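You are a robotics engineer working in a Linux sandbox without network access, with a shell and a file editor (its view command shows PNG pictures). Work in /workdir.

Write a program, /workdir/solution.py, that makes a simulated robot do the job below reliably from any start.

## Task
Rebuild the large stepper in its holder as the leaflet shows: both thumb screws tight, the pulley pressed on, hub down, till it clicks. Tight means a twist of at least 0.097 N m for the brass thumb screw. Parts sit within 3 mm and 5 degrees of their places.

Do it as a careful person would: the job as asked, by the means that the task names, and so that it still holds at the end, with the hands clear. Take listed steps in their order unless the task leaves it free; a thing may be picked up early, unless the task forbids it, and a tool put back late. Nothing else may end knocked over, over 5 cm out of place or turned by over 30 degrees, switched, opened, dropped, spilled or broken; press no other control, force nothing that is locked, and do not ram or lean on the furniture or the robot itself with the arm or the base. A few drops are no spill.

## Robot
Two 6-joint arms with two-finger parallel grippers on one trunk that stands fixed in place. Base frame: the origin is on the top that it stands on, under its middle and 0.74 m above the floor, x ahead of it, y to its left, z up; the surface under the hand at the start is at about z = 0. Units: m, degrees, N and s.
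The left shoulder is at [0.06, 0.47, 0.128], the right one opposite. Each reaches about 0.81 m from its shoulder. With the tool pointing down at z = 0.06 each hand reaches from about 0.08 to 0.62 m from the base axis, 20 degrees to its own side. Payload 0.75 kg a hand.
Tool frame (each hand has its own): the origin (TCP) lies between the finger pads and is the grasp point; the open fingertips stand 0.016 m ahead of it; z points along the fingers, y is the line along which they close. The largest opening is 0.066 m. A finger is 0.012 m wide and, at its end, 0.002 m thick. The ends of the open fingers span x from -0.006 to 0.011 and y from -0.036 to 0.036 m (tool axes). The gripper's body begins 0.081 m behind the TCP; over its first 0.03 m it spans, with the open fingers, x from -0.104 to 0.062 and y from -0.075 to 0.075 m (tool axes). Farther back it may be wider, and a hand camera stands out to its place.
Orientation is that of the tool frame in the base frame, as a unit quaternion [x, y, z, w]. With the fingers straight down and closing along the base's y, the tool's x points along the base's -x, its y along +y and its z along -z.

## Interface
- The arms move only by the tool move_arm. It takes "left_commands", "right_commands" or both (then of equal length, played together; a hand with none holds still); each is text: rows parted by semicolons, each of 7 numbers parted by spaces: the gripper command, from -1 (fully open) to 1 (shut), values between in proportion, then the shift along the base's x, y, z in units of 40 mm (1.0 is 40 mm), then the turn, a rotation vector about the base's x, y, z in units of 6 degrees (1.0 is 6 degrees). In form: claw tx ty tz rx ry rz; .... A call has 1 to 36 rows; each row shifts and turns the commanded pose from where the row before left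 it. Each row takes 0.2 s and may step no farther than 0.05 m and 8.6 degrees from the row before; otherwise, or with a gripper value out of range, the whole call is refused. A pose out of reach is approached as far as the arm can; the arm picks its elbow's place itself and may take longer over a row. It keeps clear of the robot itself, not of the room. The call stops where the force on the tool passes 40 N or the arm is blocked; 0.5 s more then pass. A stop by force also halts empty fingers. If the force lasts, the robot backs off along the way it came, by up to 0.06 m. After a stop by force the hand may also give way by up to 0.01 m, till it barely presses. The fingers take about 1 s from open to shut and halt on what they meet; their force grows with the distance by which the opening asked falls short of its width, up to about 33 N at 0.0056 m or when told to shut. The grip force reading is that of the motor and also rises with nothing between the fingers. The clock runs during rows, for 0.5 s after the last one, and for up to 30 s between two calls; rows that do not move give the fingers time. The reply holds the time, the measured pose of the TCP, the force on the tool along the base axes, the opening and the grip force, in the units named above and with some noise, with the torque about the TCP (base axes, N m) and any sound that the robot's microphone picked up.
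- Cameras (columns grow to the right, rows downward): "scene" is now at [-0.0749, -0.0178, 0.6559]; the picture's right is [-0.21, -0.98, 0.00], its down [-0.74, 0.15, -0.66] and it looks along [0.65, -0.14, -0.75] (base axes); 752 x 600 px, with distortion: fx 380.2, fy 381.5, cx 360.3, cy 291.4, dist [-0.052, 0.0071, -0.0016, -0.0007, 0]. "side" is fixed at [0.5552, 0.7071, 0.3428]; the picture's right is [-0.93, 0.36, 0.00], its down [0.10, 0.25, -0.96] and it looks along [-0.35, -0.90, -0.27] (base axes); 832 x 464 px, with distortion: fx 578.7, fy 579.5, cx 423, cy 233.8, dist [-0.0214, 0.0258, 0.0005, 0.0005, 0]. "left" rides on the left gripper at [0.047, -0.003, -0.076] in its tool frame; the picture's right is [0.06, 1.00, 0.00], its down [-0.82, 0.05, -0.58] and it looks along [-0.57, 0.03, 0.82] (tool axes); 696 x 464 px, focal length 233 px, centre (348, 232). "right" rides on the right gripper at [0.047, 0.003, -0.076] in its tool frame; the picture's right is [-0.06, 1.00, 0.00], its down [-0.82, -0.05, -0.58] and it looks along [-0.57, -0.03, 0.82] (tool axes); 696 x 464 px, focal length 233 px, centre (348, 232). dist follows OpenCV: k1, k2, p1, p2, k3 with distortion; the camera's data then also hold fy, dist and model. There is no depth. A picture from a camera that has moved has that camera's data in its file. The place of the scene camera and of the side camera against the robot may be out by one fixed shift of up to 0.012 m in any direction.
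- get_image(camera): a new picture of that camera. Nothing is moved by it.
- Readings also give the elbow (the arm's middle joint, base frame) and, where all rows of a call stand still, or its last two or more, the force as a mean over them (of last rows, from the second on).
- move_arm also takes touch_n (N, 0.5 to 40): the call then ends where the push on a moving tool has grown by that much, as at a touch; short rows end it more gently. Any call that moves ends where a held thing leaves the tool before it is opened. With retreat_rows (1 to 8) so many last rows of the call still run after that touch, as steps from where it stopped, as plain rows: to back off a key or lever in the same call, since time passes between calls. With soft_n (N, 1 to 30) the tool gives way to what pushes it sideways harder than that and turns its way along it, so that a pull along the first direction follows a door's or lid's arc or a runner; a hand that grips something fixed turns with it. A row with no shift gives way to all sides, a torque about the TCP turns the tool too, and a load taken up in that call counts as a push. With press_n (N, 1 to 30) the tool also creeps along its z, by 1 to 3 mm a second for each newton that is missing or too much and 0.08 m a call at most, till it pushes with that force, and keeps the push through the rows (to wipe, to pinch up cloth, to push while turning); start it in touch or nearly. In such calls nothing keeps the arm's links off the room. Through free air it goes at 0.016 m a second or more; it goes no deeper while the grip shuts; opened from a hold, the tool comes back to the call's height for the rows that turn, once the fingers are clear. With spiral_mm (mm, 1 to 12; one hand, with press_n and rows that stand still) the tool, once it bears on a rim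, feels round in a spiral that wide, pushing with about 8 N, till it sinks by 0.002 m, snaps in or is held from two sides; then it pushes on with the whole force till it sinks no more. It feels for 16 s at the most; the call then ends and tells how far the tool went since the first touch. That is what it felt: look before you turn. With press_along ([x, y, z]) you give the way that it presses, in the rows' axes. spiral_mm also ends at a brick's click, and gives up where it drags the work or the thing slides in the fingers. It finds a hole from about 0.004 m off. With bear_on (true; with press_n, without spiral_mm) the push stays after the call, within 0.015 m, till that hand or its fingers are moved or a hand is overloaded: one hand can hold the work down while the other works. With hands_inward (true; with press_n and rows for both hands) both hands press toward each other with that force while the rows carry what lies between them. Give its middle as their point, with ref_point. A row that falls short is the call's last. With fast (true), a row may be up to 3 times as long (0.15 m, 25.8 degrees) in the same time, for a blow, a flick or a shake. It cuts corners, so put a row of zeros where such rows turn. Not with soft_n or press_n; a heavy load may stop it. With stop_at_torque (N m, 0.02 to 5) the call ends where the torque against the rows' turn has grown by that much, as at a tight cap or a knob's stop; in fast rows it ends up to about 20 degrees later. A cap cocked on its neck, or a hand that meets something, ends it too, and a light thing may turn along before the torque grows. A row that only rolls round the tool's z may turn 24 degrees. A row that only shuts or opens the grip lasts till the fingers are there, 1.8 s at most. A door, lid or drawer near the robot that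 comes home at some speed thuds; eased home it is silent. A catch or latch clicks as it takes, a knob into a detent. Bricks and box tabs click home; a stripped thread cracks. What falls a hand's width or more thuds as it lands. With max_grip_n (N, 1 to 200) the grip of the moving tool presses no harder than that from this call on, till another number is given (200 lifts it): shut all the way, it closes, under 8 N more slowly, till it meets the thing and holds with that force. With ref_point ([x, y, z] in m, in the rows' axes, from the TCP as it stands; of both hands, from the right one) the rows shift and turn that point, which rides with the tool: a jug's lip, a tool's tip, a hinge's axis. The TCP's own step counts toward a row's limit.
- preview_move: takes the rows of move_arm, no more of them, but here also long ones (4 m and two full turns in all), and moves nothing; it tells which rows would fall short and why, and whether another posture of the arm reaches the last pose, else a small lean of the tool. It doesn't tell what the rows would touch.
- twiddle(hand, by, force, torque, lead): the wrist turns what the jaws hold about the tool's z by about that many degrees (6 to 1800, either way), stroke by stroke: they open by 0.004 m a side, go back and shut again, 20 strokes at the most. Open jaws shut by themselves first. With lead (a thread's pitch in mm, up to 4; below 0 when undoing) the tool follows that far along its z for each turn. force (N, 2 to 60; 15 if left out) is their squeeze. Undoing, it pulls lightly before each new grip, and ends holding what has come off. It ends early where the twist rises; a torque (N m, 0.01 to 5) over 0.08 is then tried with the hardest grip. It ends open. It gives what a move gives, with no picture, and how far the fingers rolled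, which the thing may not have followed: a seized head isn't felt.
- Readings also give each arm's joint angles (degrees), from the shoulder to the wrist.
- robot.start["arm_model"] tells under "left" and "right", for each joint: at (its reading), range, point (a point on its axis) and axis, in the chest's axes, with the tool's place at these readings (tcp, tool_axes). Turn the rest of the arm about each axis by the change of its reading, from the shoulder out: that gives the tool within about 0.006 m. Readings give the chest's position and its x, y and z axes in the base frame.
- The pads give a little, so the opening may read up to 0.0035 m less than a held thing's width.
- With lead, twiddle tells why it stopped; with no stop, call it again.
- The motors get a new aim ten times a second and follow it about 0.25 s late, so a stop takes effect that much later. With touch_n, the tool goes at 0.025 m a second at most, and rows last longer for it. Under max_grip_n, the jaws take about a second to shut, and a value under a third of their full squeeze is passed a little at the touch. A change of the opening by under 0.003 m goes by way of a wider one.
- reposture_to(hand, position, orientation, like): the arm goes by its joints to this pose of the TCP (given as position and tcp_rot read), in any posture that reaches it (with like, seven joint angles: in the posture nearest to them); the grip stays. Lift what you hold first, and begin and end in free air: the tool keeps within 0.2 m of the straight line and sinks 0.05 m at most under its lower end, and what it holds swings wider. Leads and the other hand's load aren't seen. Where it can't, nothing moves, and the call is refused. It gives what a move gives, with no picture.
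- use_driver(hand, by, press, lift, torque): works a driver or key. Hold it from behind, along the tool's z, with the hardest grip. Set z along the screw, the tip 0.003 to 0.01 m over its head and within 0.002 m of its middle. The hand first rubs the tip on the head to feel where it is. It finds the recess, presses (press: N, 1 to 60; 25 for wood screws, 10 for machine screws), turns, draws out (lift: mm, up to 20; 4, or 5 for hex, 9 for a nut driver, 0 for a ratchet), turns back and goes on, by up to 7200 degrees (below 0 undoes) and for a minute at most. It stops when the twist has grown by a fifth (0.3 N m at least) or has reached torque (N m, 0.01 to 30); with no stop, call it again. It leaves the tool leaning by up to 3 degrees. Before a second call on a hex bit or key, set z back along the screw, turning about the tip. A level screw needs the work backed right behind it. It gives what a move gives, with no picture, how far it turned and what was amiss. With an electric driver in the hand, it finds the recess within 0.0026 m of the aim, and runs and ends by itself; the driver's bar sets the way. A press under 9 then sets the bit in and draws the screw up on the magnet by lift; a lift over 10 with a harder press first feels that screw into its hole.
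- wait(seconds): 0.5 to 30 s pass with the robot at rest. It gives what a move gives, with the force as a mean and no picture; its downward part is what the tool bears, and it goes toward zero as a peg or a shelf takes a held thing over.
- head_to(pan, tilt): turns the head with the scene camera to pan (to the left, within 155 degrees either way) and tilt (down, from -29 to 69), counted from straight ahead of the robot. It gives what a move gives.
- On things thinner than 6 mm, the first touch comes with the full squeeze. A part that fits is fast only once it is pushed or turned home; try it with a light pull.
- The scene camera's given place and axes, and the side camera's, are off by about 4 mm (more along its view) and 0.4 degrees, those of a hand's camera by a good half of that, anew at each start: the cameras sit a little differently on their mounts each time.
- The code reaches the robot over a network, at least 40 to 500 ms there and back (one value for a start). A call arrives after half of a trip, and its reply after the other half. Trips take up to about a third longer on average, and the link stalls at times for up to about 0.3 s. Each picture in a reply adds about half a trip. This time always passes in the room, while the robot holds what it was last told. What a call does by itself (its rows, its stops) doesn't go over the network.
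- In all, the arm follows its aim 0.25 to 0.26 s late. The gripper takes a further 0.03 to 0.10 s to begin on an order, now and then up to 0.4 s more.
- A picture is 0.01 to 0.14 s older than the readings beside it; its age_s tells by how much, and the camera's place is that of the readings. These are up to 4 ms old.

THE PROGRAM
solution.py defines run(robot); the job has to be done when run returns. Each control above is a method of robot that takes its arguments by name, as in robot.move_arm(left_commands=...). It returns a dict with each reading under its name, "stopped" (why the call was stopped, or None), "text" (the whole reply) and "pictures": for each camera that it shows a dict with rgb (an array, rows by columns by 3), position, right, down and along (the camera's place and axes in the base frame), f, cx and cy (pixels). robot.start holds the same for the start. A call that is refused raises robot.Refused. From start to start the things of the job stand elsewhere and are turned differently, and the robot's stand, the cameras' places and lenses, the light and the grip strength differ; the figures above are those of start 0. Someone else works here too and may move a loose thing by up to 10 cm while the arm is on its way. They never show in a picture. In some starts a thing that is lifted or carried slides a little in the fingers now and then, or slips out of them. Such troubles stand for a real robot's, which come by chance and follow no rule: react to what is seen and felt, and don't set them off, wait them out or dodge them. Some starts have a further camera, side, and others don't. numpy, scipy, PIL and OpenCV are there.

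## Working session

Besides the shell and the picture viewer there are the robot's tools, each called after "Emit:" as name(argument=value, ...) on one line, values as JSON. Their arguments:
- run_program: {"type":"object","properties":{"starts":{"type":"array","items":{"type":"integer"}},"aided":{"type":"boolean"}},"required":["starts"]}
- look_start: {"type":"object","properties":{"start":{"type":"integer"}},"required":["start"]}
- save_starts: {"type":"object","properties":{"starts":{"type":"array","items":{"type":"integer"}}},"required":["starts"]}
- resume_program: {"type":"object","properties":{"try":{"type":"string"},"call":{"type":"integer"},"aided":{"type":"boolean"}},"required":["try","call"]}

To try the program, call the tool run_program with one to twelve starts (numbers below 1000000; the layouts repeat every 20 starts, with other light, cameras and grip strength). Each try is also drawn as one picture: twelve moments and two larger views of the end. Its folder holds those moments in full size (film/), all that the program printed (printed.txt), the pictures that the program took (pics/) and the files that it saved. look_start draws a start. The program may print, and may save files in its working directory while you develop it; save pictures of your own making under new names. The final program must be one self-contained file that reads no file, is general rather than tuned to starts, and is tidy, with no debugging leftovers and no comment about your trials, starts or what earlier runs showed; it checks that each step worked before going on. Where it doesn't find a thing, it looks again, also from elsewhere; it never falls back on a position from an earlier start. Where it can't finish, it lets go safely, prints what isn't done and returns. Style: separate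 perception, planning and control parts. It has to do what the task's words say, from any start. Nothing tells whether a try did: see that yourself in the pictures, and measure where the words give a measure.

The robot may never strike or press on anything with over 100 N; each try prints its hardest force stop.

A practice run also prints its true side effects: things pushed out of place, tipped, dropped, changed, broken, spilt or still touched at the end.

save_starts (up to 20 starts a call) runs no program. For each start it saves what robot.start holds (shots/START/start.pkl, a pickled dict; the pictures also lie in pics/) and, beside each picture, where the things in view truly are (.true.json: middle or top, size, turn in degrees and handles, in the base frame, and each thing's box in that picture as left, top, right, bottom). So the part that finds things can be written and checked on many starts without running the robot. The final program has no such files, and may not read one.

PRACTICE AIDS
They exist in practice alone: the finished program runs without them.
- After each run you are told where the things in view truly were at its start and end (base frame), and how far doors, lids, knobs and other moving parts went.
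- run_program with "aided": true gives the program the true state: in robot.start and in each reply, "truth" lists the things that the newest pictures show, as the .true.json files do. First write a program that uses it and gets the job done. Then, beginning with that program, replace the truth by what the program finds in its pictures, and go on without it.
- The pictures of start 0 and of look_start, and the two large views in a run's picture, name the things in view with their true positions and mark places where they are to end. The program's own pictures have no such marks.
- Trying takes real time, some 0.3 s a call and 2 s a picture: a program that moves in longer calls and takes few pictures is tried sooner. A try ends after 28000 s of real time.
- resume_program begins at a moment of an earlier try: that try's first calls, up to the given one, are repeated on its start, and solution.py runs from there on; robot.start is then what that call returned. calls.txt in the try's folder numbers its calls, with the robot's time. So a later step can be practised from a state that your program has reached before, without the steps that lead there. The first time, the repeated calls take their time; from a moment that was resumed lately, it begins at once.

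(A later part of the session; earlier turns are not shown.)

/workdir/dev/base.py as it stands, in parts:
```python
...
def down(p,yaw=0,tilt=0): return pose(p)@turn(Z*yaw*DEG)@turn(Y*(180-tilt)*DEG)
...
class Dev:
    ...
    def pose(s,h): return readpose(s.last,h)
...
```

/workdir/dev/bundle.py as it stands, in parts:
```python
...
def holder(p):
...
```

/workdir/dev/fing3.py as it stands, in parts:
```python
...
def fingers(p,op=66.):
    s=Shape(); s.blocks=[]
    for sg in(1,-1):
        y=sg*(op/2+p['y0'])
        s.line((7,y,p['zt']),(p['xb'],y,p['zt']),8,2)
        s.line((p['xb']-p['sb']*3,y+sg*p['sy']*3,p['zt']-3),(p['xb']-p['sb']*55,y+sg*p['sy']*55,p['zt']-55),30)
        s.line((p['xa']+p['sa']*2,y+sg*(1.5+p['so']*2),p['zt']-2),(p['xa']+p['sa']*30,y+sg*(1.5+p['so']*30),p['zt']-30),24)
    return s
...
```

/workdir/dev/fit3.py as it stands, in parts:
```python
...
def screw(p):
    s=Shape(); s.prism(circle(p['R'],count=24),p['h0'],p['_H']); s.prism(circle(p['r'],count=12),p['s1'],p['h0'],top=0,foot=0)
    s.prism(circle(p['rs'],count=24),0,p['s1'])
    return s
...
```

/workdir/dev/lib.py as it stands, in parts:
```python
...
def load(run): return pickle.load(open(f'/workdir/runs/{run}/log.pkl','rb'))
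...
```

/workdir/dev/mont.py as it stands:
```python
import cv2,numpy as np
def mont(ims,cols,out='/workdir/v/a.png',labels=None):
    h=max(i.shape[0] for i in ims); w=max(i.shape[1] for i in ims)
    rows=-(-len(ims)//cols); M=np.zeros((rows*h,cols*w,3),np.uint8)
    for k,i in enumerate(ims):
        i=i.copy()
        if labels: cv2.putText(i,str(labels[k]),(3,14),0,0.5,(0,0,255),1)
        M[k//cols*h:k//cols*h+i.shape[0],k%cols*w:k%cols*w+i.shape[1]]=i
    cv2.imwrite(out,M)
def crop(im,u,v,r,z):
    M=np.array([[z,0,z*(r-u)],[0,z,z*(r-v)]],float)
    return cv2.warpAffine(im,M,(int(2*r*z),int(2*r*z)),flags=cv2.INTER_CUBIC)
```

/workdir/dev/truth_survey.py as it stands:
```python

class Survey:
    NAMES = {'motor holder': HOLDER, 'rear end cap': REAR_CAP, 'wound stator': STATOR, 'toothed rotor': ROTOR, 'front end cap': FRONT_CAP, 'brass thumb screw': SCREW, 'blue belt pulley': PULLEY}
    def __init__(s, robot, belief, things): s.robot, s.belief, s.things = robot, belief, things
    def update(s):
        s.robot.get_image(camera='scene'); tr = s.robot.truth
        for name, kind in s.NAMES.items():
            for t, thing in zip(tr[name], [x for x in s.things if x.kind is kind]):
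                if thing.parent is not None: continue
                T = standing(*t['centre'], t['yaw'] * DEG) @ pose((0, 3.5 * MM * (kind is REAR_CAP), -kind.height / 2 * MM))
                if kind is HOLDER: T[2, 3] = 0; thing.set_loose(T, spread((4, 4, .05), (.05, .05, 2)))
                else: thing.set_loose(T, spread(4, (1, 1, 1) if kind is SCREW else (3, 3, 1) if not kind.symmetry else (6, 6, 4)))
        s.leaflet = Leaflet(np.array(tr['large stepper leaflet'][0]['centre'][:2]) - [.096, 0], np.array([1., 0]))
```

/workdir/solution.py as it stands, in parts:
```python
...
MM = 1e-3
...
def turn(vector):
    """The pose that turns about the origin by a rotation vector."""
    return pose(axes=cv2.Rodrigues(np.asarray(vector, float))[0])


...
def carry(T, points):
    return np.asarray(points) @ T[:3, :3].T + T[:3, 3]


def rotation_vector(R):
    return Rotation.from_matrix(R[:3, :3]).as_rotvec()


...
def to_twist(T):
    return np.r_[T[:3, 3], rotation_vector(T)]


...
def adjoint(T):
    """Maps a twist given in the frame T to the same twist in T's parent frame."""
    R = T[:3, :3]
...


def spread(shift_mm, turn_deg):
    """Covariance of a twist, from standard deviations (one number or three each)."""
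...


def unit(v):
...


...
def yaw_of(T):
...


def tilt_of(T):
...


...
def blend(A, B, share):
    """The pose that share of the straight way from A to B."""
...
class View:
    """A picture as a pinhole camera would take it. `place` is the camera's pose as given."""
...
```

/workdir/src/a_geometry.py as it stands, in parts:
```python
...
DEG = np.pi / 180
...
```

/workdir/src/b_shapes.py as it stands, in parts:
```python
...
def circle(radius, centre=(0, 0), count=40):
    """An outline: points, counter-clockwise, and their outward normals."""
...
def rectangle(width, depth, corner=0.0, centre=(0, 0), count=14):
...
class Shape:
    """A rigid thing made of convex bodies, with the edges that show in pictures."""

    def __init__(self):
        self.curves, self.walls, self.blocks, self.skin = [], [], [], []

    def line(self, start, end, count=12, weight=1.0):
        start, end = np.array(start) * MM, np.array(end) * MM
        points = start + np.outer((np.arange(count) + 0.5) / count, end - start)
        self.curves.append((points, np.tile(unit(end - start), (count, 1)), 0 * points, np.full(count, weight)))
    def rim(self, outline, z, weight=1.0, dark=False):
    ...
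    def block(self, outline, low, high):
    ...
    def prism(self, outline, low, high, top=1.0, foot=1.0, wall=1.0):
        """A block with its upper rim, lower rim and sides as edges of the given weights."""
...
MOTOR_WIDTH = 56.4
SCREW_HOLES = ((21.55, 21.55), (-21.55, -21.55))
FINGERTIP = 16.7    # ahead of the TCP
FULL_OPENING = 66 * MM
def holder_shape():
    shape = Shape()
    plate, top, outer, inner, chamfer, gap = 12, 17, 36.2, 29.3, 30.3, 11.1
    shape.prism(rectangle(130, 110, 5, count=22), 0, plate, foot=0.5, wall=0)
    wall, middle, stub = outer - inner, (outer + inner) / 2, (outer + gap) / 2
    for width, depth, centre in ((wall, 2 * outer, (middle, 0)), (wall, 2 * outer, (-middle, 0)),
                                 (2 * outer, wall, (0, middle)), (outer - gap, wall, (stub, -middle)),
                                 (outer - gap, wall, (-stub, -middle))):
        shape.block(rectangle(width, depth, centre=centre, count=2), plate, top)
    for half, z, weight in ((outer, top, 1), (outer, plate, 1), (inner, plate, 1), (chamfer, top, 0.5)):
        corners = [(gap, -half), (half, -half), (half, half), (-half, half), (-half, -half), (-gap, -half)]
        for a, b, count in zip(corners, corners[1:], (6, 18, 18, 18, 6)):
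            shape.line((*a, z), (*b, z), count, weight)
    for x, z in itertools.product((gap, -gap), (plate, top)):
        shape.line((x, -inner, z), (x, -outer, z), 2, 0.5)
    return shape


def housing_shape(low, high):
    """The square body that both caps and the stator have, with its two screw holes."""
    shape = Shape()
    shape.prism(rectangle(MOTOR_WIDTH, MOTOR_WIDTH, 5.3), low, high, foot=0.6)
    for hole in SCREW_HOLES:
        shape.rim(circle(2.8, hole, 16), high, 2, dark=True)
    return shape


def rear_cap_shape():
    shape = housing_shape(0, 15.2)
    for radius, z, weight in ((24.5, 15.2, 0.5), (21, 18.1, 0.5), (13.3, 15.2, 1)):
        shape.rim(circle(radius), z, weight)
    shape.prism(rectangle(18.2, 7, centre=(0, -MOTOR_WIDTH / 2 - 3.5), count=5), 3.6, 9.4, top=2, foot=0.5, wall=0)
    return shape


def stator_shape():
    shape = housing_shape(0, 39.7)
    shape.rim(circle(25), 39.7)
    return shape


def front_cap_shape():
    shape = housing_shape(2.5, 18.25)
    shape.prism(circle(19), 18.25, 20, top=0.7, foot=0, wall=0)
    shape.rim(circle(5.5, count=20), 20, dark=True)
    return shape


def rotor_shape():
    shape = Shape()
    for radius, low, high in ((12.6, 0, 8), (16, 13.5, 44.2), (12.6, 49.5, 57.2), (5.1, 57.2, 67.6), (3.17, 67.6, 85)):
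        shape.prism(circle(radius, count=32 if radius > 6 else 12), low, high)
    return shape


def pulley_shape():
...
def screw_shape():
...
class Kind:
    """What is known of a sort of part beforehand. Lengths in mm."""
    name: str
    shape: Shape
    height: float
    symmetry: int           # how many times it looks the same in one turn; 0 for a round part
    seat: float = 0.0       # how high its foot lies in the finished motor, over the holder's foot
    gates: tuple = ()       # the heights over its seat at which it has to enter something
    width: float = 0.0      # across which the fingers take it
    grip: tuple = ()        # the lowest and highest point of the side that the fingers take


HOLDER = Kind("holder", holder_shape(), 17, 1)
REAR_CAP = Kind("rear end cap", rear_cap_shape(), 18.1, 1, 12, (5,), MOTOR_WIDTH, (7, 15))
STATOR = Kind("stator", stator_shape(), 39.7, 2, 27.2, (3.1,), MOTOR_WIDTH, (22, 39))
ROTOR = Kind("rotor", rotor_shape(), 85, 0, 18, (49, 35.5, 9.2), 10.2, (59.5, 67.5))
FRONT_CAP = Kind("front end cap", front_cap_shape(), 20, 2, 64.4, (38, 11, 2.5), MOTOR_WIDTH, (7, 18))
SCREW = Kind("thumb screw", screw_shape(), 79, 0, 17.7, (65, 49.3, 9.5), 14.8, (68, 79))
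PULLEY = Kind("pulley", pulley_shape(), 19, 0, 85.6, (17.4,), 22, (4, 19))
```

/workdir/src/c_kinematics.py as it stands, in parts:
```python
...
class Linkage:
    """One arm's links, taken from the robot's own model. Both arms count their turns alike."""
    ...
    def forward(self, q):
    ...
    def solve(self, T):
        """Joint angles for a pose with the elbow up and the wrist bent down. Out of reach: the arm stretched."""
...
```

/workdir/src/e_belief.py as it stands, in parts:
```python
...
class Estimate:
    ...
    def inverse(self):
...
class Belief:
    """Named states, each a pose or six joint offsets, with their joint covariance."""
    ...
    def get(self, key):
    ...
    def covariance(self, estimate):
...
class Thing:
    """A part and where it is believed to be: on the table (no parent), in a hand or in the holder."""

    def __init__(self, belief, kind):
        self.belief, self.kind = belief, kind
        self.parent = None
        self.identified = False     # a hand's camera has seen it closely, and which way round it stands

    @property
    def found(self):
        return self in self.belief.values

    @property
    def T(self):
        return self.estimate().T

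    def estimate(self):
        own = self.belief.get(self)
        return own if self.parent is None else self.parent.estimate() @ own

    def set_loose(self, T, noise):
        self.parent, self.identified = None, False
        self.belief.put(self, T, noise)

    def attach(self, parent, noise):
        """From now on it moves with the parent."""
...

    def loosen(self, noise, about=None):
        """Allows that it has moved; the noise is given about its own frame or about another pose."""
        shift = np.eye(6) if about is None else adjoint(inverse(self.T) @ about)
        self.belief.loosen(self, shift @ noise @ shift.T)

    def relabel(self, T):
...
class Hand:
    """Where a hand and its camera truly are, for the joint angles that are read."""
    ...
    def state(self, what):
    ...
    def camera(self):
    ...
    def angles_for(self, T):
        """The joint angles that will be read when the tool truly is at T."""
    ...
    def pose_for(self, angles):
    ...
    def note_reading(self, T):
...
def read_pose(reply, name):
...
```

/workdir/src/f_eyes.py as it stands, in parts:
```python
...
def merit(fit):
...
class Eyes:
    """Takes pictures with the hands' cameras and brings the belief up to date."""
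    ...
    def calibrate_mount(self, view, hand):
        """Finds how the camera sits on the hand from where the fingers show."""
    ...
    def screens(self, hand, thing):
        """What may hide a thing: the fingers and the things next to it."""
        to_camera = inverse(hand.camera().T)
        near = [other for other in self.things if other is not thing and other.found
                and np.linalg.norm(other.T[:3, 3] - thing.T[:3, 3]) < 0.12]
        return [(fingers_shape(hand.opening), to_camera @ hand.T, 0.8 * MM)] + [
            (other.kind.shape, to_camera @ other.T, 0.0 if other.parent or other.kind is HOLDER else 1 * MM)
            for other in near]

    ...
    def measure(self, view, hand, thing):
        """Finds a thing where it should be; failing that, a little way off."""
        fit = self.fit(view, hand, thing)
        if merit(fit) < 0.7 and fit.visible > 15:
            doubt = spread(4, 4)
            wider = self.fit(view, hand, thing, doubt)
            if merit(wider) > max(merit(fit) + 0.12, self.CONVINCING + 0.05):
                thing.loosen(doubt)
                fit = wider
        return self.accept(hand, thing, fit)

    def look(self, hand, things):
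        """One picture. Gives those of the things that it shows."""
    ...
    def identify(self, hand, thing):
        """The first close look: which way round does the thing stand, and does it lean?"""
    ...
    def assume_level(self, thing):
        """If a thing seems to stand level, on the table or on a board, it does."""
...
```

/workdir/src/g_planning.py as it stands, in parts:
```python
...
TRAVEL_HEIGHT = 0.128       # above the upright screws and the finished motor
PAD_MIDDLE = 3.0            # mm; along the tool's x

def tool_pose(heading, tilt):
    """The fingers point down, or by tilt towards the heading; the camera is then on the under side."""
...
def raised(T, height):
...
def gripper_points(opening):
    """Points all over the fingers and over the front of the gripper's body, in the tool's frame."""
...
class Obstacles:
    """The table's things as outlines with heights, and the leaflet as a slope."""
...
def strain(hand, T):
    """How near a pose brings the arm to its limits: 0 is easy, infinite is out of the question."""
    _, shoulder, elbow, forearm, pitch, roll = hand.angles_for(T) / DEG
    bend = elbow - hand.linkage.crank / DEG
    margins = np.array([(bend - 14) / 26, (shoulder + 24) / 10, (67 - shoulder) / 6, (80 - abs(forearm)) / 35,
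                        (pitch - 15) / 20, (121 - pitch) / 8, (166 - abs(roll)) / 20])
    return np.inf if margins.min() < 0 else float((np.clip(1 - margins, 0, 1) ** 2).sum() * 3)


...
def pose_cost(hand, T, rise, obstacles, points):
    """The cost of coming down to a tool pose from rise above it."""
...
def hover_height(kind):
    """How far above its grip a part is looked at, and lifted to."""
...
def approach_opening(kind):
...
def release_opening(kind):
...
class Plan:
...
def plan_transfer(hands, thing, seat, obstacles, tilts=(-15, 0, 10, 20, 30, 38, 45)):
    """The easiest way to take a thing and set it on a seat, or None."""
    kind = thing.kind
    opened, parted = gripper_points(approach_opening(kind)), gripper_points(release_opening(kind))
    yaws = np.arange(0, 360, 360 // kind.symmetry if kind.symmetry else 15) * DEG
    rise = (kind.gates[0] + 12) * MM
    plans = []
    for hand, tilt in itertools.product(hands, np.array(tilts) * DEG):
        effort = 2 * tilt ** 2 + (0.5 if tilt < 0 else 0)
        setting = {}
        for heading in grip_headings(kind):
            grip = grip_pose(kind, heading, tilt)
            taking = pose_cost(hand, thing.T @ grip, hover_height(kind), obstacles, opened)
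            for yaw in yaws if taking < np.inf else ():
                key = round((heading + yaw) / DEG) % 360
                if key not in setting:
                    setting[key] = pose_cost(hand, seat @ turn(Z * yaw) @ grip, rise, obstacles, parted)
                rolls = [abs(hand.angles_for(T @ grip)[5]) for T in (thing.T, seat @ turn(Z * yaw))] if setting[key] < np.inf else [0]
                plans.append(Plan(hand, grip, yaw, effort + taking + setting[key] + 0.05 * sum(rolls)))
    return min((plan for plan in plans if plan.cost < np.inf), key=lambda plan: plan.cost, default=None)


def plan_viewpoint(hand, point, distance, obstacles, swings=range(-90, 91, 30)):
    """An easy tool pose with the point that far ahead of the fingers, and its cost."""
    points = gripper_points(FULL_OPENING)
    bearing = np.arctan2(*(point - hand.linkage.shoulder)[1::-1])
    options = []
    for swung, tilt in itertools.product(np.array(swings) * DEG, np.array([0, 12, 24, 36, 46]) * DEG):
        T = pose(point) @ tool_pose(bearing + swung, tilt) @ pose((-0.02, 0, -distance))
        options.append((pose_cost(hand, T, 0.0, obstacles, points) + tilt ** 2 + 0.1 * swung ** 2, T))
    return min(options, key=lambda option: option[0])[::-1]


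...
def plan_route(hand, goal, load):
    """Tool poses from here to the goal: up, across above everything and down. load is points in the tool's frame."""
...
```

```bash
cd /workdir && cat > dev/quant.py <<'E'
from lib import *
import re
st=pickle.load(open('shots/14/start.pkl','rb')); k=Linkage(st['arm_model']['left'],np.array([0,0,.128]))
for run,prog in (('009',((4,[-2,0,2],10),(4,[-2,0,2.06],30),(4,[-2,0]+[.206]*10,16),(3,[-2,0,2.06],20),(0,[-2,0,0,2.03,0],20))),('008',((4,[.06],30),(4,[.15],14),(4,[-.5],14),(4,[.5,.01,.01,.01],14),(4,[-.1]*5,14),(4,[1.5],6),(3,[.06],24),(3,[-.5],10)))):
  txt=open(f'runs/{run}_start14/printed.txt').read(); arr=[np.array([float(v) for v in m.split()]) for m in re.findall(r'\[([^\]]*)\]',txt)][1:]
  print('obs x',[round(a[-5:].mean(),1) for a in arr[0::3]],'y',[round(a[-5:].mean(),1) for a in arr[1::3]])
  for mode in ('unit3','pose4'):
    T=pose((.31,.06,.17))@tool_pose(-58*DEG,0); q=k.solve(T); p=T[:3,3].copy(); out=[]
    for j,steps,n in prog:
        for i in range(n):
            for s in steps:
                A=k.forward(q); q[j]+=s*DEG; B=k.forward(q); d=(B-A)[:3,3]
                p=p+np.round(d/.04,3)*.04 if mode=='unit3' else np.round(p+d,4)
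        out.append((p-B[:3,3])@B[:3,:3]*1e3)
    print(mode,np.array(out).T[:2].round(1).tolist())
E
python3 dev/quant.py
```

```text
obs x [np.float64(0.2), np.float64(-2.2), np.float64(-1.8), np.float64(-1.7), np.float64(-1.6)] y [np.float64(-0.2), np.float64(-0.3), np.float64(-4.2), np.float64(-6.7), np.float64(-7.1)]
unit3 [[-0.0, -0.9, -4.1, -4.4, -4.4], [0.0, 0.4, 1.3, 0.7, 0.7]]
pose4 [[-0.0, -2.1, -2.2, -2.5, -2.3], [0.0, -1.0, -6.5, -6.4, -6.3]]
obs x [np.float64(1.3), np.float64(0.6), np.float64(2.0), np.float64(0.1), np.float64(-0.2), np.float64(-2.1), np.float64(-2.2), np.float64(-2.8)] y [np.float64(0.8), np.float64(0.8), np.float64(0.5), np.float64(-0.1), np.float64(-0.3), np.float64(-0.1), np.float64(-0.0), np.float64(2.0)]
unit3 [[-0.3, -0.3, -0.3, -0.3, 0.0, 0.0, 0.5, 0.4], [-0.6, -0.7, -0.5, 0.2, 1.9, 1.9, 1.7, 1.6]]
pose4 [[0.4, 0.0, -0.0, -1.4, -2.2, -2.2, -2.6, -2.5], [0.6, -0.1, -0.3, -0.1, 0.9, 1.1, 1.4, 1.3]]
```

```bash
cd /workdir
python3 - <<'E'
import re
p='src/b_shapes.py'; s=open(p).read()
s=s.replace("SCREW_HOLES = ((21.55, 21.55), (-21.55, -21.55))","SCREW_HOLES = ((21.65, 21.65), (-21.65, -21.65))")
s=s.replace("plate, top, outer, inner, chamfer, gap = 12, 17, 36.2, 29.3, 30.3, 11.1\n    shape.prism(rectangle(130, 110, 5, count=22), 0, plate,","plate, top, outer, inner, chamfer, gap = 12, 16.6, 36.1, 29.3, 30.3, 11.1\n    shape.prism(rectangle(130, 110, 4.6, count=22), 0, plate - 0.2,")
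s=s.replace("rectangle(MOTOR_WIDTH, MOTOR_WIDTH, 5.3)","rectangle(MOTOR_WIDTH, MOTOR_WIDTH, 5)").replace("circle(2.8, hole, 16)","circle(2.85, hole, 16)")
s=s.replace("housing_shape(0, 15.2)","housing_shape(0, 16)").replace("((24.5, 15.2, 0.5), (21, 18.1, 0.5), (13.3, 15.2, 1))","((24.7, 17.6, 0.5), (21, 18.6, 0.5), (13.3, 16, 1))").replace("3.6, 9.4, top=2","3.6, 9.5, top=2")
s=s.replace("housing_shape(0, 39.7)\n    shape.rim(circle(25), 39.7)","housing_shape(0.3, 40)\n    shape.rim(circle(25), 40)")
s=s.replace("housing_shape(2.5, 18.25)\n    shape.prism(circle(19), 18.25, 20,","housing_shape(2.5, 18.4)\n    shape.prism(circle(19), 18.4, 20.15,").replace("shape.rim(circle(5.5, count=20), 20, dark=True)","shape.rim(circle(5.65, count=20), 20.15, dark=True)")
s=s.replace("((12.6, 0, 8), (16, 13.5, 44.2), (12.6, 49.5, 57.2), (5.1, 57.2, 67.6), (3.17, 67.6, 85))","((12.8, 0, 8), (16, 13.9, 44.3), (12.8, 48.7, 56.5), (5.15, 56.5, 67.7), (3.15, 67.7, 85))")
s=s[:s.index("    seat: float = 0.0")]+'''    seat: float = 0.0       # how high its foot lies in the finished motor, over the holder's foot
    gates: tuple = ()       # the heights over its seat at which it has to enter something
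    play: float = 0.0       # how far off the middle of its seat it may sit
    width: float = 0.0      # across which the fingers take it
    grip: tuple = ()        # the lowest and highest point of the side that the fingers take
    mass: float = 0.0       # kg, roughly


HOLDER = Kind("holder", holder_shape(), 17, 1)
REAR_CAP = Kind("rear end cap", rear_cap_shape(), 18.5, 1, 12, (4.8,), 0.7, MOTOR_WIDTH, (7.5, 16), 0.09)
STATOR = Kind("stator", stator_shape(), 40, 2, 28, (2.5,), 0.2, MOTOR_WIDTH, (24, 40), 0.48)
ROTOR = Kind("rotor", rotor_shape(), 85, 0, 21, (47, 30.6, 7), 0.2, 10.2, (59.5, 67.5), 0.18)
FRONT_CAP = Kind("front end cap", front_cap_shape(), 20, 2, 65.5, (40.5, 12, 2.5), 0.2, MOTOR_WIDTH, (8, 18), 0.09)
SCREW = Kind("thumb screw", screw_shape(), 79, 0, 19, (65, 49, 9), 0.3, 14.8, (69, 79), 0.03)
PULLEY = Kind("pulley", pulley_shape(), 19, 0, 88.7, (17.3,), 0.1, 22, (4, 19), 0.02)
'''
open(p,'w').write(s)

p='src/e_belief.py'; s=open(p).read()
s=s.replace('''"""A part and where it is believed to be: on the table (no parent), in a hand or in the holder."""''','''"""A part and where it is believed to be: on the table (no parent), in a hand or on another part."""''')
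s=s.replace('''    def estimate(self):
        own = self.belief.get(self)''','''    @property
    def held(self):
        return isinstance(self.parent, Hand)

    @property
    def seated(self):
        return isinstance(self.parent, Thing)

    def estimate(self):
        own = self.belief.get(self)''')
s=s.replace('''    def loosen(self, noise, about=None):
        """Allows that it has moved; the noise is given about its own frame or about another pose."""
        shift = np.eye(6) if about is None else adjoint(inverse(self.T) @ about)
        self.belief.loosen(self, shift @ noise @ shift.T)
''','''    def freedom(self, shift_mm, turn_deg):
        """The covariance of a move of that size, in the ways that the thing can move where it is."""
        if self.held:
            tips = adjoint(inverse(self.T) @ self.parent.T @ pose(Z * FINGERTIP * MM))
            return tips @ spread(shift_mm * np.array([1, 0.3, 1]), turn_deg * np.array([0.4, 1, 0.4])) @ tips.T
        if self.seated:
            return spread(shift_mm * self.kind.play * np.array([0.3, 0.3, 0]), (0, 0, turn_deg))
        if self.kind is HOLDER:
            return spread((shift_mm, shift_mm, 0), (0, 0, turn_deg))
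        return spread(shift_mm, turn_deg)

    def loosen(self, shift_mm, turn_deg):
        """Allows that it has moved."""
        self.belief.loosen(self, self.freedom(shift_mm, turn_deg))
''')
open(p,'w').write(s)

p='src/f_eyes.py'; s=open(p).read()
s=s.replace('''        if merit(fit) < 0.7 and fit.visible > 15:
            doubt = spread(4, 4)
            wider = self.fit(view, hand, thing, doubt)
            if merit(wider) > max(merit(fit) + 0.12, self.CONVINCING + 0.05):
                thing.loosen(doubt)
                fit = wider
''','''        if merit(fit) < 0.7 and fit.visible > 25:
            wider = self.fit(view, hand, thing, thing.freedom(4, 5))
            if merit(wider) > max(merit(fit) + 0.12, self.CONVINCING + 0.05) and wider.visible > 25:
                thing.loosen(4, 5)
                fit = wider
''')
s=s.replace("0.0 if other.parent or other.kind is HOLDER else 1 * MM","0.0 if other.parent or other.kind is HOLDER else 1 * MM")
open(p,'w').write(s)

p='src/g_planning.py'; s=open(p).read()
s=s.replace("(bend - 14) / 26","(bend - 14) / 36")
s=s.replace("rise = (kind.gates[0] + 12) * MM","rise = (kind.gates[0] + ARRIVAL) * MM")
s=s.replace("PAD_MIDDLE = 3.0 ","ARRIVAL = 18                # mm; how far above its first gate a part arrives\nPAD_MIDDLE = 3.0 ")
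s=s.replace('''def plan_viewpoint(''','''def plan_twist(hands, screw, obstacles):
    """The hand, and its pose in the screw's frame, for turning it: as upright as the reach allows."""
    options = []
    for hand, tilt in itertools.product(hands, np.arange(0, 16, 2) * DEG):
        bearing = np.arctan2(*(screw.T[:3, 3] - hand.linkage.shoulder)[1::-1])
        grip = pose(Z * (SCREW.grip[0] + 4) * MM) @ tool_pose(bearing - yaw_of(screw.T), tilt) @ pose((-MM, 0, 4 * MM - FINGERTIP * MM))
        cost = pose_cost(hand, screw.T @ grip, 0.0, obstacles, gripper_points(release_opening(SCREW)))
        options.append(Plan(hand, grip, 0.0, cost + (tilt / (6 * DEG)) ** 2))
    return min((plan for plan in options if plan.cost < np.inf), key=lambda plan: plan.cost, default=None)


def plan_viewpoint(''')
open(p,'w').write(s)
E
cat > src/h_control.py <<'E'


# =============================================================================
# Control: moving a soft arm to where it is wanted
# =============================================================================
class Trouble(Exception):
    """A step didn't work."""


class Slack:
    """A Kalman filter for how far the joints come to rest behind their aim."""
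    AIM, CENTRE, FRICTION, SAG = (slice(k, k + 6) for k in (0, 6, 12, 18))
    GIVE = np.array([0, 2.2, 1.6, 3.3, 3.3, 0]) * DEG       # for each kg of load and m of lever

    def __init__(self, linkage):
        self.linkage, self.load = linkage, 0.0
        self.state = np.r_[np.zeros(12), 0.25, 0.68, 0.4, 0.09, 0.08, 0.25, 0, 1.9, 1.5, 1.8, 1.8, 0] * DEG
        self.P = np.diag(np.r_[np.zeros(6), np.full(6, 0.08), 0.04, 0.1, 0.06, 0.03, 0.03, 0.04, 0, 0.3, 0.4, 0.8, 0.8, 0] * DEG) ** 2

    def terms(self, angles, heading):
        """The lag as a matrix on the state, and the part of it that the load adds."""
        axes, jacobian = self.linkage.forward(angles)[:3, :3], self.linkage.jacobian(angles)
        lever = axes[2] @ jacobian[:3]
        by_aim = -np.linalg.pinv(jacobian, 1e-3) @ np.block([[axes.T, np.zeros((3, 3))], [np.zeros((3, 3)), np.eye(3)]])
        return np.hstack([by_aim, np.eye(6), np.diag(heading), np.diag(lever)]), self.load * self.GIVE * lever

    def lag(self, angles, heading):
        """heading: the way that each joint turned last, or zero for one that is to stay without creeping."""
        matrix, by_load = self.terms(angles, heading)
        return matrix @ self.state + by_load

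    def doubt_aim(self):
        self.P[self.AIM], self.P[:, self.AIM] = 0, 0
        self.P[self.AIM, self.AIM] = spread((4, 4, 8), 1)

    def drift(self, amount):
        self.P[self.AIM, self.AIM] += spread(0.03, 0.01)
        self.P[self.CENTRE, self.CENTRE] += np.eye(6) * amount ** 2

    def learn(self, angles, heading, lag, moved):
        """Takes in the lag of the joints that moved. Gives how far the robot's aim lies from the one kept here."""
        matrix, by_load = self.terms(angles, heading)
        matrix, surprise = matrix[moved], (lag - by_load - matrix @ self.state)[moved]
        noise = matrix[:, self.AIM] @ spread(0.8, 0.08) @ matrix[:, self.AIM].T + np.eye(len(matrix)) * (0.08 * DEG) ** 2
        expected = matrix @ self.P @ matrix.T + noise
        expected *= max(1.0, surprise @ np.linalg.solve(expected, surprise) / 16)
        gain = self.P @ matrix.T @ np.linalg.inv(expected)
        self.state += gain @ surprise
        self.P -= gain @ matrix @ self.P
        offset, self.state[self.AIM] = self.state[self.AIM].copy(), 0
        return offset


class Arm:
    """Drives one hand. Rows are steps from the robot's last aim, so that aim is kept here."""
    MOST_ROWS = 36
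    GRID = 0.1 * MM         # the robot keeps its aim to this
    DEAD = 0.05 * DEG       # a joint is left alone for less than this
    STICKY = np.array([0.25, 0.1, 0.25, 0, 0, 0]) * DEG     # and a large one for less than this, if others can make up
    CARE = 1 / np.r_[0.3 * MM, 0.3 * MM, 2 * MM, 0.7 * DEG, 0.7 * DEG, 0.3 * DEG]

    def __init__(self, robot, hand):
        self.robot, self.hand, self.linkage = robot, hand, hand.linkage
        self.claw = -1.0
        self.slack = Slack(self.linkage)
        self.reply = robot.start
        self.guess_aim()

    def reading(self, what):
        return np.asarray(self.reply[f"{self.hand.name}_{what}"])

    def guess_aim(self):
        self.aim = self.linkage.forward(self.hand.angles + self.slack.lag(self.hand.angles, np.zeros(6)))
        self.slack.doubt_aim()

    def note(self, reply):
        self.reply = reply
        self.hand.note_reading(read_pose(reply, self.hand.name))
        self.hand.opening = float(self.reading("opening"))
        return reply

    def send(self, aims, still=0):
        """Plays aims as rows, as many as each needs, and then rows that stand still."""
        rows = []
        for aim in aims:
            start = self.aim
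            count = int(max(np.linalg.norm((aim - start)[:3, 3]) / 0.048,
                            np.linalg.norm(rotation_vector(aim @ inverse(start))) / (8.4 * DEG))) + 1
            for share in np.arange(1, count + 1) / count:
                goal = blend(start, aim, share)
                shift = np.round((goal - self.aim)[:3, 3] / self.GRID) * self.GRID
                rows.append(np.r_[shift / 0.04, rotation_vector(goal @ inverse(self.aim)) / (6 * DEG)])
                self.aim = pose(self.aim[:3, 3] + shift, goal[:3, :3])
        rows += [np.zeros(6)] * still
        for part in np.array_split(rows, (len(rows) - 1) // self.MOST_ROWS + 1):
            text = "; ".join(" ".join(f"{value:.5f}" for value in (self.claw, *row)) for row in part)
            if self.note(self.robot.move_arm(**{self.hand.name + "_commands": text}))["stopped"]:
                self.guess_aim()
                raise Trouble(f"the {self.hand.name} arm was stopped: {self.reply['stopped']}")

    def follow_angles(self, targets, still=1, free=True):
        """Takes the joints through angles, aiming past each by its slack. free: nothing is being touched."""
        start = passed = self.hand.angles
        heading, stretch, aims = np.zeros(6), np.zeros(6), []
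        for target in targets:
            step = np.where(np.abs(target - passed) > self.DEAD, target - passed, 0)
            stretch = np.where(step * heading < 0, 0, stretch) + np.abs(step)
            heading, passed = np.where(step, np.sign(step), heading), passed + step
            aims.append(self.linkage.forward(passed + self.slack.lag(passed, heading)))
        self.send(aims, still)
        self.slack.drift(0.02 * DEG + 0.002 * np.linalg.norm(self.hand.angles - start))
        moved = stretch > 0.4 * DEG
        if free and moved.any():
            offset = self.slack.learn(self.hand.angles, heading, self.linkage.solve(self.aim) - self.hand.angles, moved)
            self.aim = pose(offset[:3]) @ self.aim @ turn(offset[3:])

    def follow(self, poses, step, **options):
        """Takes the tool through true poses in straight lines, by at most step a row, slowing down at the end."""
        corners = [self.hand.T, *poses]
        lengths = [max(np.linalg.norm((B - A)[:3, 3]) / step, np.linalg.norm(rotation_vector(B @ inverse(A))) / (7.5 * DEG), 1e-6)
                   for A, B in zip(corners, corners[1:])]
        marks = np.r_[0, np.cumsum(lengths)]
        paces = np.ones(int(np.ceil(marks[-1])))
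        if len(paces) > 2 and step > 5 * MM:
            paces = np.r_[0.4, paces[1:], 0.5, 0.25]
        places = np.interp(np.cumsum(paces) / paces.sum() * marks[-1], marks, np.arange(len(corners)))
        numbers = np.minimum(places.astype(int), len(corners) - 2)
        self.follow_angles([self.hand.angles_for(blend(corners[k], corners[k + 1], place - k))
                            for k, place in zip(numbers, places)], **options)

    def travel(self, goal, load=()):
        self.follow(plan_route(self.hand, goal, load), 0.04, still=2)

    def move(self, goal, step=0.01, **options):
        self.follow([goal], step, **options)

    def bring(self, work, goal, step=0.008, **options):
        """Brings work, a frame that rides with the tool, to the goal. The wrist makes up for joints that stay."""
        hand = self.hand
        riding = inverse(hand.T) @ work
        target = hand.angles_for(goal @ inverse(riding))
        stays = np.abs(target - hand.angles) < self.STICKY
        motion = self.CARE[:, None] * (adjoint(inverse(riding)) @ self.linkage.jacobian(target))
        target[~stays] += np.linalg.lstsq(motion[:, ~stays], motion[:, stays] @ (target - hand.angles)[stays], rcond=None)[0]
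        target[stays] = hand.angles[stays]
        self.move(hand.pose_for(target), step, **options)

    def relax(self):
        """Stays where it is and stops pushing."""
        self.follow_angles([self.hand.angles], still=0)

    def set_opening(self, opening):
        self.claw = float(np.clip(1 - 2 * opening / FULL_OPENING, -1, 1))
        self.send([], still=1)

    def twiddle(self, **options):
        self.note(self.robot.twiddle(hand=self.hand.name, **options))
        self.guess_aim()
        self.claw = float(np.clip(1 - 2 * self.hand.opening / FULL_OPENING, -1, 1))
        return self.reply
E
cat > src/j_job.py <<'E'


# =============================================================================
# The job
# =============================================================================
class Job:
    PECKS = 8       # tries at each gate

    def __init__(self, robot):
        self.robot, self.belief = robot, Belief()
        self.hands = [Hand(self.belief, name, robot.start) for name in ("left", "right")]
        self.arms = {hand: Arm(robot, hand) for hand in self.hands}
        self.things = [Thing(self.belief, kind)
                       for kind in (HOLDER, REAR_CAP, STATOR, ROTOR, FRONT_CAP, SCREW, SCREW, PULLEY)]
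        self.holder, self.rear, self.stator, self.rotor, self.front, *self.screws, self.pulley = self.things
        self.eyes = Eyes(robot, self.belief, self.things)
        self.survey = Survey(robot, self.belief, self.things)
        self.parked, self.calibrated, self.done = set(), set(), []

    # ---- getting about ----
    def obstacles(self, but=None):
        return Obstacles([thing for thing in self.things if thing.found and thing is not but and not thing.held],
                         self.survey.leaflet)

    def travel(self, hand, goal):
        load = [carry(inverse(hand.T) @ thing.T, np.vstack(thing.kind.shape.skin))
                for thing in self.things if thing.parent is hand]
        self.parked.discard(hand)
        self.arms[hand].travel(goal, load)

    def park(self, hand):
        if hand not in self.parked:
            side = np.sign(hand.linkage.shoulder[1])
            self.travel(hand, pose((0.33, 0.30 * side, 0.25)) @ tool_pose(-side * 30 * DEG, 0))
            self.parked.add(hand)

    def call_on(self, hand):
        """Clears the other hand away and, the first time, learns this arm's errors from the holder."""
        for other in self.hands:
            if other is not hand:
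                self.park(other)
        if hand not in self.calibrated:
            for swings, distance in ((-60, -45, -30), 0.15), ((30, 45, 60), 0.12), ((-15, 0, 15), 0.09):
                self.travel(hand, plan_viewpoint(hand, self.motor_top(), distance, self.obstacles(), swings)[0])
                if not self.eyes.look(hand, self.built()):
                    raise Trouble("the holder isn't where it was seen")
            self.holder.identified = True
            self.calibrated.add(hand)
        return self.arms[hand]

    def built(self):
        """The holder and what sits in it, from the top down."""
        return [thing for thing in self.things[::-1] if thing.seated] + [self.holder]

    def motor_top(self):
        return carry(self.holder.T, Z * MM * max(thing.kind.seat + thing.kind.height for thing in self.built()) / 2)

    # ---- where the parts belong ----
    def guide(self, thing):
        return {REAR_CAP: self.holder, STATOR: self.rear, ROTOR: self.stator, FRONT_CAP: self.stator,
                SCREW: self.front, PULLEY: self.rotor}[thing.kind]

    def seat(self, thing, guide=None):
        guide = guide or self.guide(thing)
        across = SCREW_HOLES[self.screws.index(thing)] if thing.kind is SCREW else (0, 0)
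        return guide.T @ pose(np.r_[across, thing.kind.seat - guide.kind.seat] * MM)

    def height(self, thing):
        """How far a part stands above its seat, in mm."""
        return (inverse(self.seat(thing)) @ thing.T)[2, 3] / MM

    def settle(self, thing, lean=0.1, depth=0.1):
        """Takes in that a part sits on its seat: level, at its height and within its play."""
        guide, seat = self.guide(thing), self.seat(thing)
        thing.attach(guide, spread(0.3, 0.3))
        sitting = inverse(guide.T) @ seat @ turn(Z * yaw_of(inverse(seat) @ thing.T))
        play = thing.kind.play
        self.belief.update(self.belief.get(thing), sitting, np.linalg.inv(spread((play, play, depth), (lean, lean, 1e3))))

    def shake(self):
        """Allows that a touch has moved what is built."""
        for thing in self.built():
            thing.loosen(*{HOLDER: (0.15, 0.1), REAR_CAP: (1, 0.2), FRONT_CAP: (1, 1)}.get(thing.kind, (0, 0.3)))

    # ---- taking a part ----
    def plan(self, thing):
        plan = plan_transfer(self.hands, thing, self.seat(thing), self.obstacles(but=thing))
        if plan is None:
            raise Trouble(f"no hand can take the {thing.kind.name} to its place")
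        return plan

    def inspect(self, hand, thing):
        for swings in (-30, 0, 30), (60, 90), (-60, -90):
            middle = carry(thing.T, Z * thing.kind.height * 0.7 * MM)
            view, cost = plan_viewpoint(hand, middle, 0.075, self.obstacles(), swings)
            if cost < np.inf:
                self.travel(hand, view)
                if self.eyes.identify(hand, thing) and thing.identified:
                    return self.eyes.assume_level(thing)
        raise Trouble(f"the {thing.kind.name} isn't where it was seen")

    def watch(self, hand, things):
        """A look that has to show the first of the things."""
        if things[0] not in self.eyes.look(hand, things):
            raise Trouble(f"the {things[0].kind.name} isn't where it should be")

    def align(self, hand, work, goal, watched, across, along, tries=3):
        """Brings the frame work() to goal(), looks and corrects till it is within so many mm."""
        for _ in range(tries):
            self.arms[hand].bring(work(), goal())
            self.watch(hand, watched)
            error = to_twist(inverse(goal()) @ work())
            if np.linalg.norm(error[:2]) + abs(error[5]) * 15 * MM < across * MM and abs(error[2]) < along * MM:
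                return

    def reach_for(self, hand, thing, grip, opening, watched=()):
        """Comes down on a thing from above till it lies between the open fingers."""
        kind = thing.kind
        touch = pose(Z * kind.grip[0] * MM)
        work = lambda: hand.T @ inverse(grip) @ touch
        over = (kind.height - kind.grip[0] + 5) * MM
        self.arms[hand].claw = 1 - 2 * opening / FULL_OPENING
        self.travel(hand, raised(thing.T @ grip, over + 0.015))
        self.watch(hand, [thing, *watched])
        self.align(hand, work, lambda: raised(thing.T @ touch, over), [thing, *watched], 2.2, 4)
        self.align(hand, work, lambda: thing.T @ touch, [thing, *watched], 1.6, 1.5)

    def pick(self, hand, thing, grip):
        arm, kind = self.arms[hand], thing.kind
        self.reach_for(hand, thing, grip, approach_opening(kind))
        arm.set_opening(0)
        if abs(hand.opening / MM - kind.width + 1) > 4:
            raise Trouble(f"the fingers missed the {kind.name}")
        thing.attach(hand, spread(1.2, 1.5))
        arm.slack.load = kind.mass
        arm.move(raised(hand.T, (45 if kind is SCREW else 25) * MM), 0.008)
        self.check_hold(hand, thing)

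    def check_hold(self, hand, thing, others=()):
        thing.loosen(1.5, 3)
        if hand.opening / MM < thing.kind.width - 5 or thing not in self.eyes.look(hand, [thing, *others]):
            raise Trouble(f"the {thing.kind.name} has left the fingers")

    # ---- setting it in ----
    def lower(self, hand, thing, goal):
        """Lowers a held part towards a goal where it may meet something, and looks how far it got."""
        self.arms[hand].bring(thing.T, goal, 0.003, free=False)
        self.shake()
        thing.loosen(0.5, 1.2)
        self.watch(hand, [thing, *self.built()])
        return self.height(thing)

    def set_in(self, hand, thing, yaw):
        kind = thing.kind
        guides = (self.front, self.stator, self.rear) if kind is SCREW else (self.guide(thing),) * 3
        over = lambda guide, height, aside=(0, 0): (self.seat(thing, guide) @ pose(np.r_[aside, height] * MM) @ turn(Z * yaw))
        self.travel(hand, over(guides[0], kind.gates[0] + ARRIVAL) @ inverse(thing.T) @ hand.T)
        self.check_hold(hand, thing, self.built())
        for gate, guide in zip(kind.gates, guides):
            for peck in range(self.PECKS):
                aside = 0.7 * (peck > 1) * np.array([np.cos(2.4 * peck), np.sin(2.4 * peck)])
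                if peck or gate == kind.gates[0]:
                    self.align(hand, lambda: thing.T, lambda: over(guide, gate + 4, aside), [thing, *self.built()], 1.3, 2.5)
                elif self.height(thing) > gate + 8:
                    self.lower(hand, thing, over(guide, gate + 4))
                if self.lower(hand, thing, over(guide, gate - 6, aside)) < max(gate - 2.5, 1.3):
                    break
            else:
                if kind is SCREW and gate == kind.gates[-1]: return
                raise Trouble(f"the {kind.name} doesn't go in")
        if self.height(thing) > 1 and kind is not SCREW:
            self.lower(hand, thing, over(guides[-1], -5))

    def let_go(self, hand, thing):
        arm, kind = self.arms[hand], thing.kind
        arm.slack.load = 0.0
        arm.relax()
        thing.attach(None, spread(0.7, 1.0))
        arm.set_opening(release_opening(kind))
        arm.move(raised(hand.T, hover_height(kind) - 15 * MM), 0.008)
        self.shake()
        self.watch(hand, [thing, *self.built()])

    def install(self, thing):
        if not thing.identified:
            hand = self.plan(thing).hand
            self.call_on(hand)
            self.inspect(hand, thing)
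        plan = self.plan(thing)
        self.call_on(plan.hand)
        self.pick(plan.hand, thing, plan.grip)
        self.set_in(plan.hand, thing, plan.yaw)
        if thing.kind is PULLEY:
            self.press_home(plan.hand, thing, plan.yaw)
        self.let_go(plan.hand, thing)
        if thing.kind is SCREW:
            self.settle(thing, 0.4, 20)
        elif abs(self.height(thing)) > 1.6:
            raise Trouble(f"the {thing.kind.name} isn't down on its seat")
        else:
            self.settle(thing, 0.4 if thing.kind is ROTOR else 0.1)

    # ---- making it fast ----
    def tighten(self, screw):
        plan = plan_twist(self.hands, screw, self.obstacles(but=screw))
        hand, arm = plan.hand, self.call_on(plan.hand)
        for _ in range(5):
            self.reach_for(hand, screw, plan.grip, release_opening(SCREW) + 4 * MM, [self.front])
            reply = arm.twiddle(by=1800, force=15, torque=0.12, lead=0.8)
            self.belief.loosen(screw, spread((0.1, 0.1, 3), 0.1))
            self.shake()
            arm.move(raised(hand.T, 0.03), 0.008)
            self.watch(hand, [screw, *self.built()])
            if self.height(screw) < 1.0 and "twist" in reply["text"]:
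                return

    def press_home(self, hand, thing, yaw):
        for depth in (10, 15, 20, 25, 30):
            self.lower(hand, thing, self.seat(thing) @ pose(-Z * depth * MM) @ turn(Z * yaw))
            if "click" in self.arms[hand].reply["text"]:
                return

    def steps(self):
        return ([("install", thing) for thing in self.things[1:-1]] + [("tighten", screw) for screw in self.screws]
                + [("install", self.pulley)])

    def prepare(self):
        for hand in self.hands:
            self.eyes.calibrate_mount(View(self.robot.start["pictures"][hand.name]), hand)
            self.park(hand)
        self.survey.update()

    def do(self, step):
        getattr(self, step[0])(step[1])
        self.done.append(step)

    def run(self):
        if not self.done:
            self.prepare()
        for step in self.steps()[len(self.done):]:
            self.do(step)
        for hand in self.hands:
            self.park(hand)


def run(robot):
    try:
        Job(robot).run()
    except Trouble as trouble:
        print("Not done:", trouble)
E
cat > dev/hooks.py <<'E'

# ---------------- dev hooks (never in the final file) ----------------
import pickle, time, traceback, functools, io, base64, zlib
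np.set_printoptions(precision=2, suppress=True, linewidth=220)
U6 = np.r_[[MM]*3, [DEG]*3]
OUT = open('trace.txt', 'w'); RESUME = None
class Rec:
    def __init__(s, robot):
        s._r = robot; s.start = robot.start; s.Refused = robot.Refused; s.log = []; s.truth = {}; s.t = 0; s.dbg = []
        s._note('start', {}, robot.start)
    def _note(s, name, kw, r):
        n = len(s.log); e = dict(r); e['pictures'] = {}
        for c, p in r['pictures'].items():
            e['pictures'][c] = {k: v for k, v in p.items() if k != 'rgb'}
            if SAVE: cv2.imwrite('im%03d_%s.png' % (n, c), np.asarray(p['rgb'])[..., ::-1])
        e['call'] = name; e['kw'] = kw; s.log.append(e); s.t = r.get('t', s.t)
        if r.get('truth'):
            s.truth = {}
            for t in r['truth']: s.truth.setdefault(t['name'], []).append(t)
        if r.get('stopped'): say('STOP', r['stopped'][:250])
        extra = [l for l in r.get('text', '').split('\n') if l and not l.startswith(('t:', 'left', 'right', 'chest', 'head', 'truth', 'stopped'))]
        if extra and name != 'get_image' and name != 'start': say('TEXT', extra)
    def __getattr__(s, name):
        if name.startswith('__'): raise AttributeError(name)
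        def f(**kw):
            r = getattr(s._r, name)(**kw); s._note(name, kw, r); return r
        return f
REC = None; SAVE = True; JOB = None
def say(*a): print('[%3d %4.0f]' % ((len(REC.log) - 1, REC.t) if REC else (0, 0)), *a, flush=True, file=OUT)
def hook(cls, name, before=None, after=None):
    if not hasattr(cls, name): return
    f = getattr(cls, name)
    @functools.wraps(f)
    def g(*a, **k):
        if before: before(*a, **k)
        r = f(*a, **k)
        if after: after(r, *a, **k)
        return r
    setattr(cls, name, g)
def off_seat(thing, T):
    rel = inverse(JOB.seat(thing)) @ T; y = yaw_of(rel)
    return to_twist(rel @ turn(-Z * (np.round(y / np.pi) * np.pi if thing.kind.symmetry else y))) / U6
def _acc(eyes, hand, thing, fit):
    seen = hand.camera().inverse() @ thing.estimate()
    rel = ''
    try:
        e = off_seat(thing, hand.camera().T @ fit.T)
        if np.linalg.norm(e[:2]) < 20: rel = ' seat%s' % np.round(e, 1)
    except Exception: pass
    if fit.visible > 0: say('   %s %-13s sup %.2f vis %3.0f sur %.1f %s d%s%s' % (hand.name[0], thing.kind.name, fit.support, fit.visible, fit.surprise, 'ok ' if merit(fit) >= Eyes.CONVINCING else 'BAD', np.round(to_twist(inverse(seen.T) @ fit.T) / U6, 1), rel))
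    REC.dbg.append(dict(n=len(REC.log) - 1, cam=hand.name, kind=thing.kind.name, T=fit.T, prior=seen.T, cov=eyes.belief.covariance(seen), sup=fit.support, tool=inverse(hand.camera().T) @ hand.T, opening=hand.opening,
                        others=[(o.kind.name, inverse(hand.camera().T) @ o.T) for o in eyes.things if o.found and o is not thing]))
hook(Eyes, 'accept', before=_acc)
def _sent(r, arm, *a, **k):
    say(' move %s pos %s lag %s F %s open %.1f' % (arm.hand.name[0], np.round(arm.hand.T[:3, 3] * 1e3, 1), (arm.linkage.solve(arm.aim) - arm.hand.angles) / DEG, arm.reading('contact_force'), arm.hand.opening * 1e3))
hook(Arm, 'send', after=_sent)
def _followed(r, arm, poses, step, **k):
    G = poses[-1]; T = arm.hand.T; b = unit((G[:3, 3] - arm.linkage.shoulder) * [1, 1, 0]); d = (carry(T, Z * .017) - carry(G, Z * .017)) / MM
    say('  miss %s step %.0f free %d rad %.1f tan %.1f z %.1f turn %.2f' % (arm.hand.name[0], step / MM, k.get('free', True), d @ b, d @ np.cross(Z, b), d[2], np.linalg.norm(rotation_vector(T @ inverse(G))) / DEG))
hook(Arm, 'follow', after=_followed)
hook(Arm, 'twiddle', after=lambda r, arm, **k: say(' twiddle', k, np.round(arm.hand.T[:3, 3] * 1e3, 1), arm.reading('wrist_torque'), r['stopped'], arm.hand.opening, arm.hand.angles / DEG))
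def _plan(p, job, thing, *a, **k):
    say('PLAN', thing.kind.name, p.hand.name, 'tilt %.0f cost %.2f yaw %.0f' % (180 - tilt_of(p.grip) / DEG, p.cost, p.yaw / DEG), np.round(p.hand.angles_for(thing.T @ p.grip) / DEG))
hook(Job, 'plan', after=_plan)
hook(Job, 'lower', after=lambda r, job, hand, thing, goal, *a, **k: say('LOWER', thing.kind.name, 'to', np.round(off_seat(thing, goal)[:3], 1), 'got', np.round(off_seat(thing, thing.T), 1)))
hook(Job, 'settle', before=lambda job, thing, *a, **k: say('SETTLE', thing.kind.name, np.round(off_seat(thing, thing.T), 1)))
for _n in [n for n in vars(Job) if n in ('install', 'inspect', 'pick', 'set_in', 'let_go', 'tighten', 'press_home', 'stand_up', 'put_down', 'recover', 'relay')]:
    hook(Job, _n, before=lambda *a, _n=_n, **k: say('==', _n, [x.kind.name for x in a if isinstance(x, Thing)]))
hook(Trouble, '__init__', before=lambda t, *a: say('TROUBLE', *a))
class _P(pickle.Pickler):
    def persistent_id(s, o):
        if o is REC: return 'REC'
        if o is REC.start: return 'START'
        if isinstance(o, (type, Kind)): return next((k for k, v in globals().items() if v is o), None)
class _U(pickle.Unpickler):
    def persistent_load(s, k): return REC.start if k == 'START' else globals()[k]
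def _check(job, step):
    with open('check%03d.pkl' % (len(REC.log) - 1), 'wb') as f: _P(f).dump(vars(job))
hook(Job, 'do', before=_check)
_init = Job.__init__
def _new(job, robot):
    global JOB; JOB = job
    if RESUME: vars(job).update(_U(io.BytesIO(zlib.decompress(base64.b64decode(RESUME)))).load())
    else: _init(job, robot)
Job.__init__ = _new
_run = run
def run(robot):
    global REC
    REC = Rec(robot); t0 = time.time()
    try: _run(REC)
    except Exception: say(traceback.format_exc()); print(traceback.format_exc()[-600:])
    finally:
        if SAVE: pickle.dump((REC.log, REC.dbg), open('log.pkl', 'wb'))
        for h in JOB.hands: say(h.name, 'offsets', JOB.belief.values[h.name, 'offsets'] / DEG, 'slack', JOB.arms[h].slack.state[6:] / DEG)
        print('END steps %d calls %d robot %.0f s real %.0f s cpu %.0f s' % (len(JOB.done), len(REC.log), REC.t, time.time() - t0, time.process_time()))
E
cat > build.py <<'E'
import sys,glob,base64,zlib
mode=sys.argv[1] if len(sys.argv)>1 else 'dev'
parts=[open(f).read() for f in sorted(glob.glob('/workdir/src/*.py'))]
if 'truth' in mode: parts.append(open('/workdir/dev/truth_survey.py').read())
if mode!='final': parts.append(open('/workdir/dev/hooks.py').read())
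for f in sys.argv[2:]: parts.append('\nRESUME=%r\n'%base64.b64encode(zlib.compress(open(f,'rb').read())).decode() if f.endswith('.pkl') else open(f).read())
open('/workdir/solution.py','w').write(''.join(parts)); compile(''.join(parts),'s','exec'); print('built',mode,sum(p.count('\n') for p in parts),'lines')
E
python3 build.py truth; python3 -m pyflakes solution.py 2>/dev/null | head; cat dev/plantest.py
```

```text
built truth 1568 lines
import pickle,json,glob,time
exec(open('/workdir/solution.py').read())
class R:
    Refused=Exception
    def get_image(s,**k): pass
for n in range(20):
    r=R(); r.start=pickle.load(open(f'/workdir/shots/{n}/start.pkl','rb')); r.truth={}
    for f in glob.glob(f'/workdir/shots/{n}/pics/*.true.json'):
        for t in json.load(open(f))['things']:
            if not any(x['centre']==t['centre'] for x in r.truth.get(t['name'],[])): r.truth.setdefault(t['name'],[]).append(t)
    job=Job(r); job.survey.update(); out=[]; t0=time.time()
    for th in job.things[1:]:
        p=plan_transfer(job.hands,th,job.seat(th),job.obstacles(but=th))
        out.append('%s %s'%(th.kind.name[:4],'NONE     ' if p is None else '%s %3.0f %.1f'%(p.hand.name[0],np.arcsin(-p.grip[2,0])/DEG,p.cost)))
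        th.set_loose(job.seat(th),spread(1,1)); th.identified=True
    d=[[np.linalg.norm((job.seat(s)[:3,3]-h.linkage.shoulder)[:2]) for h in job.hands] for s in job.screws]
    print('%2d'%n,' | '.join(out),np.min(d,1),'%.1fs'%(time.time()-t0))
```

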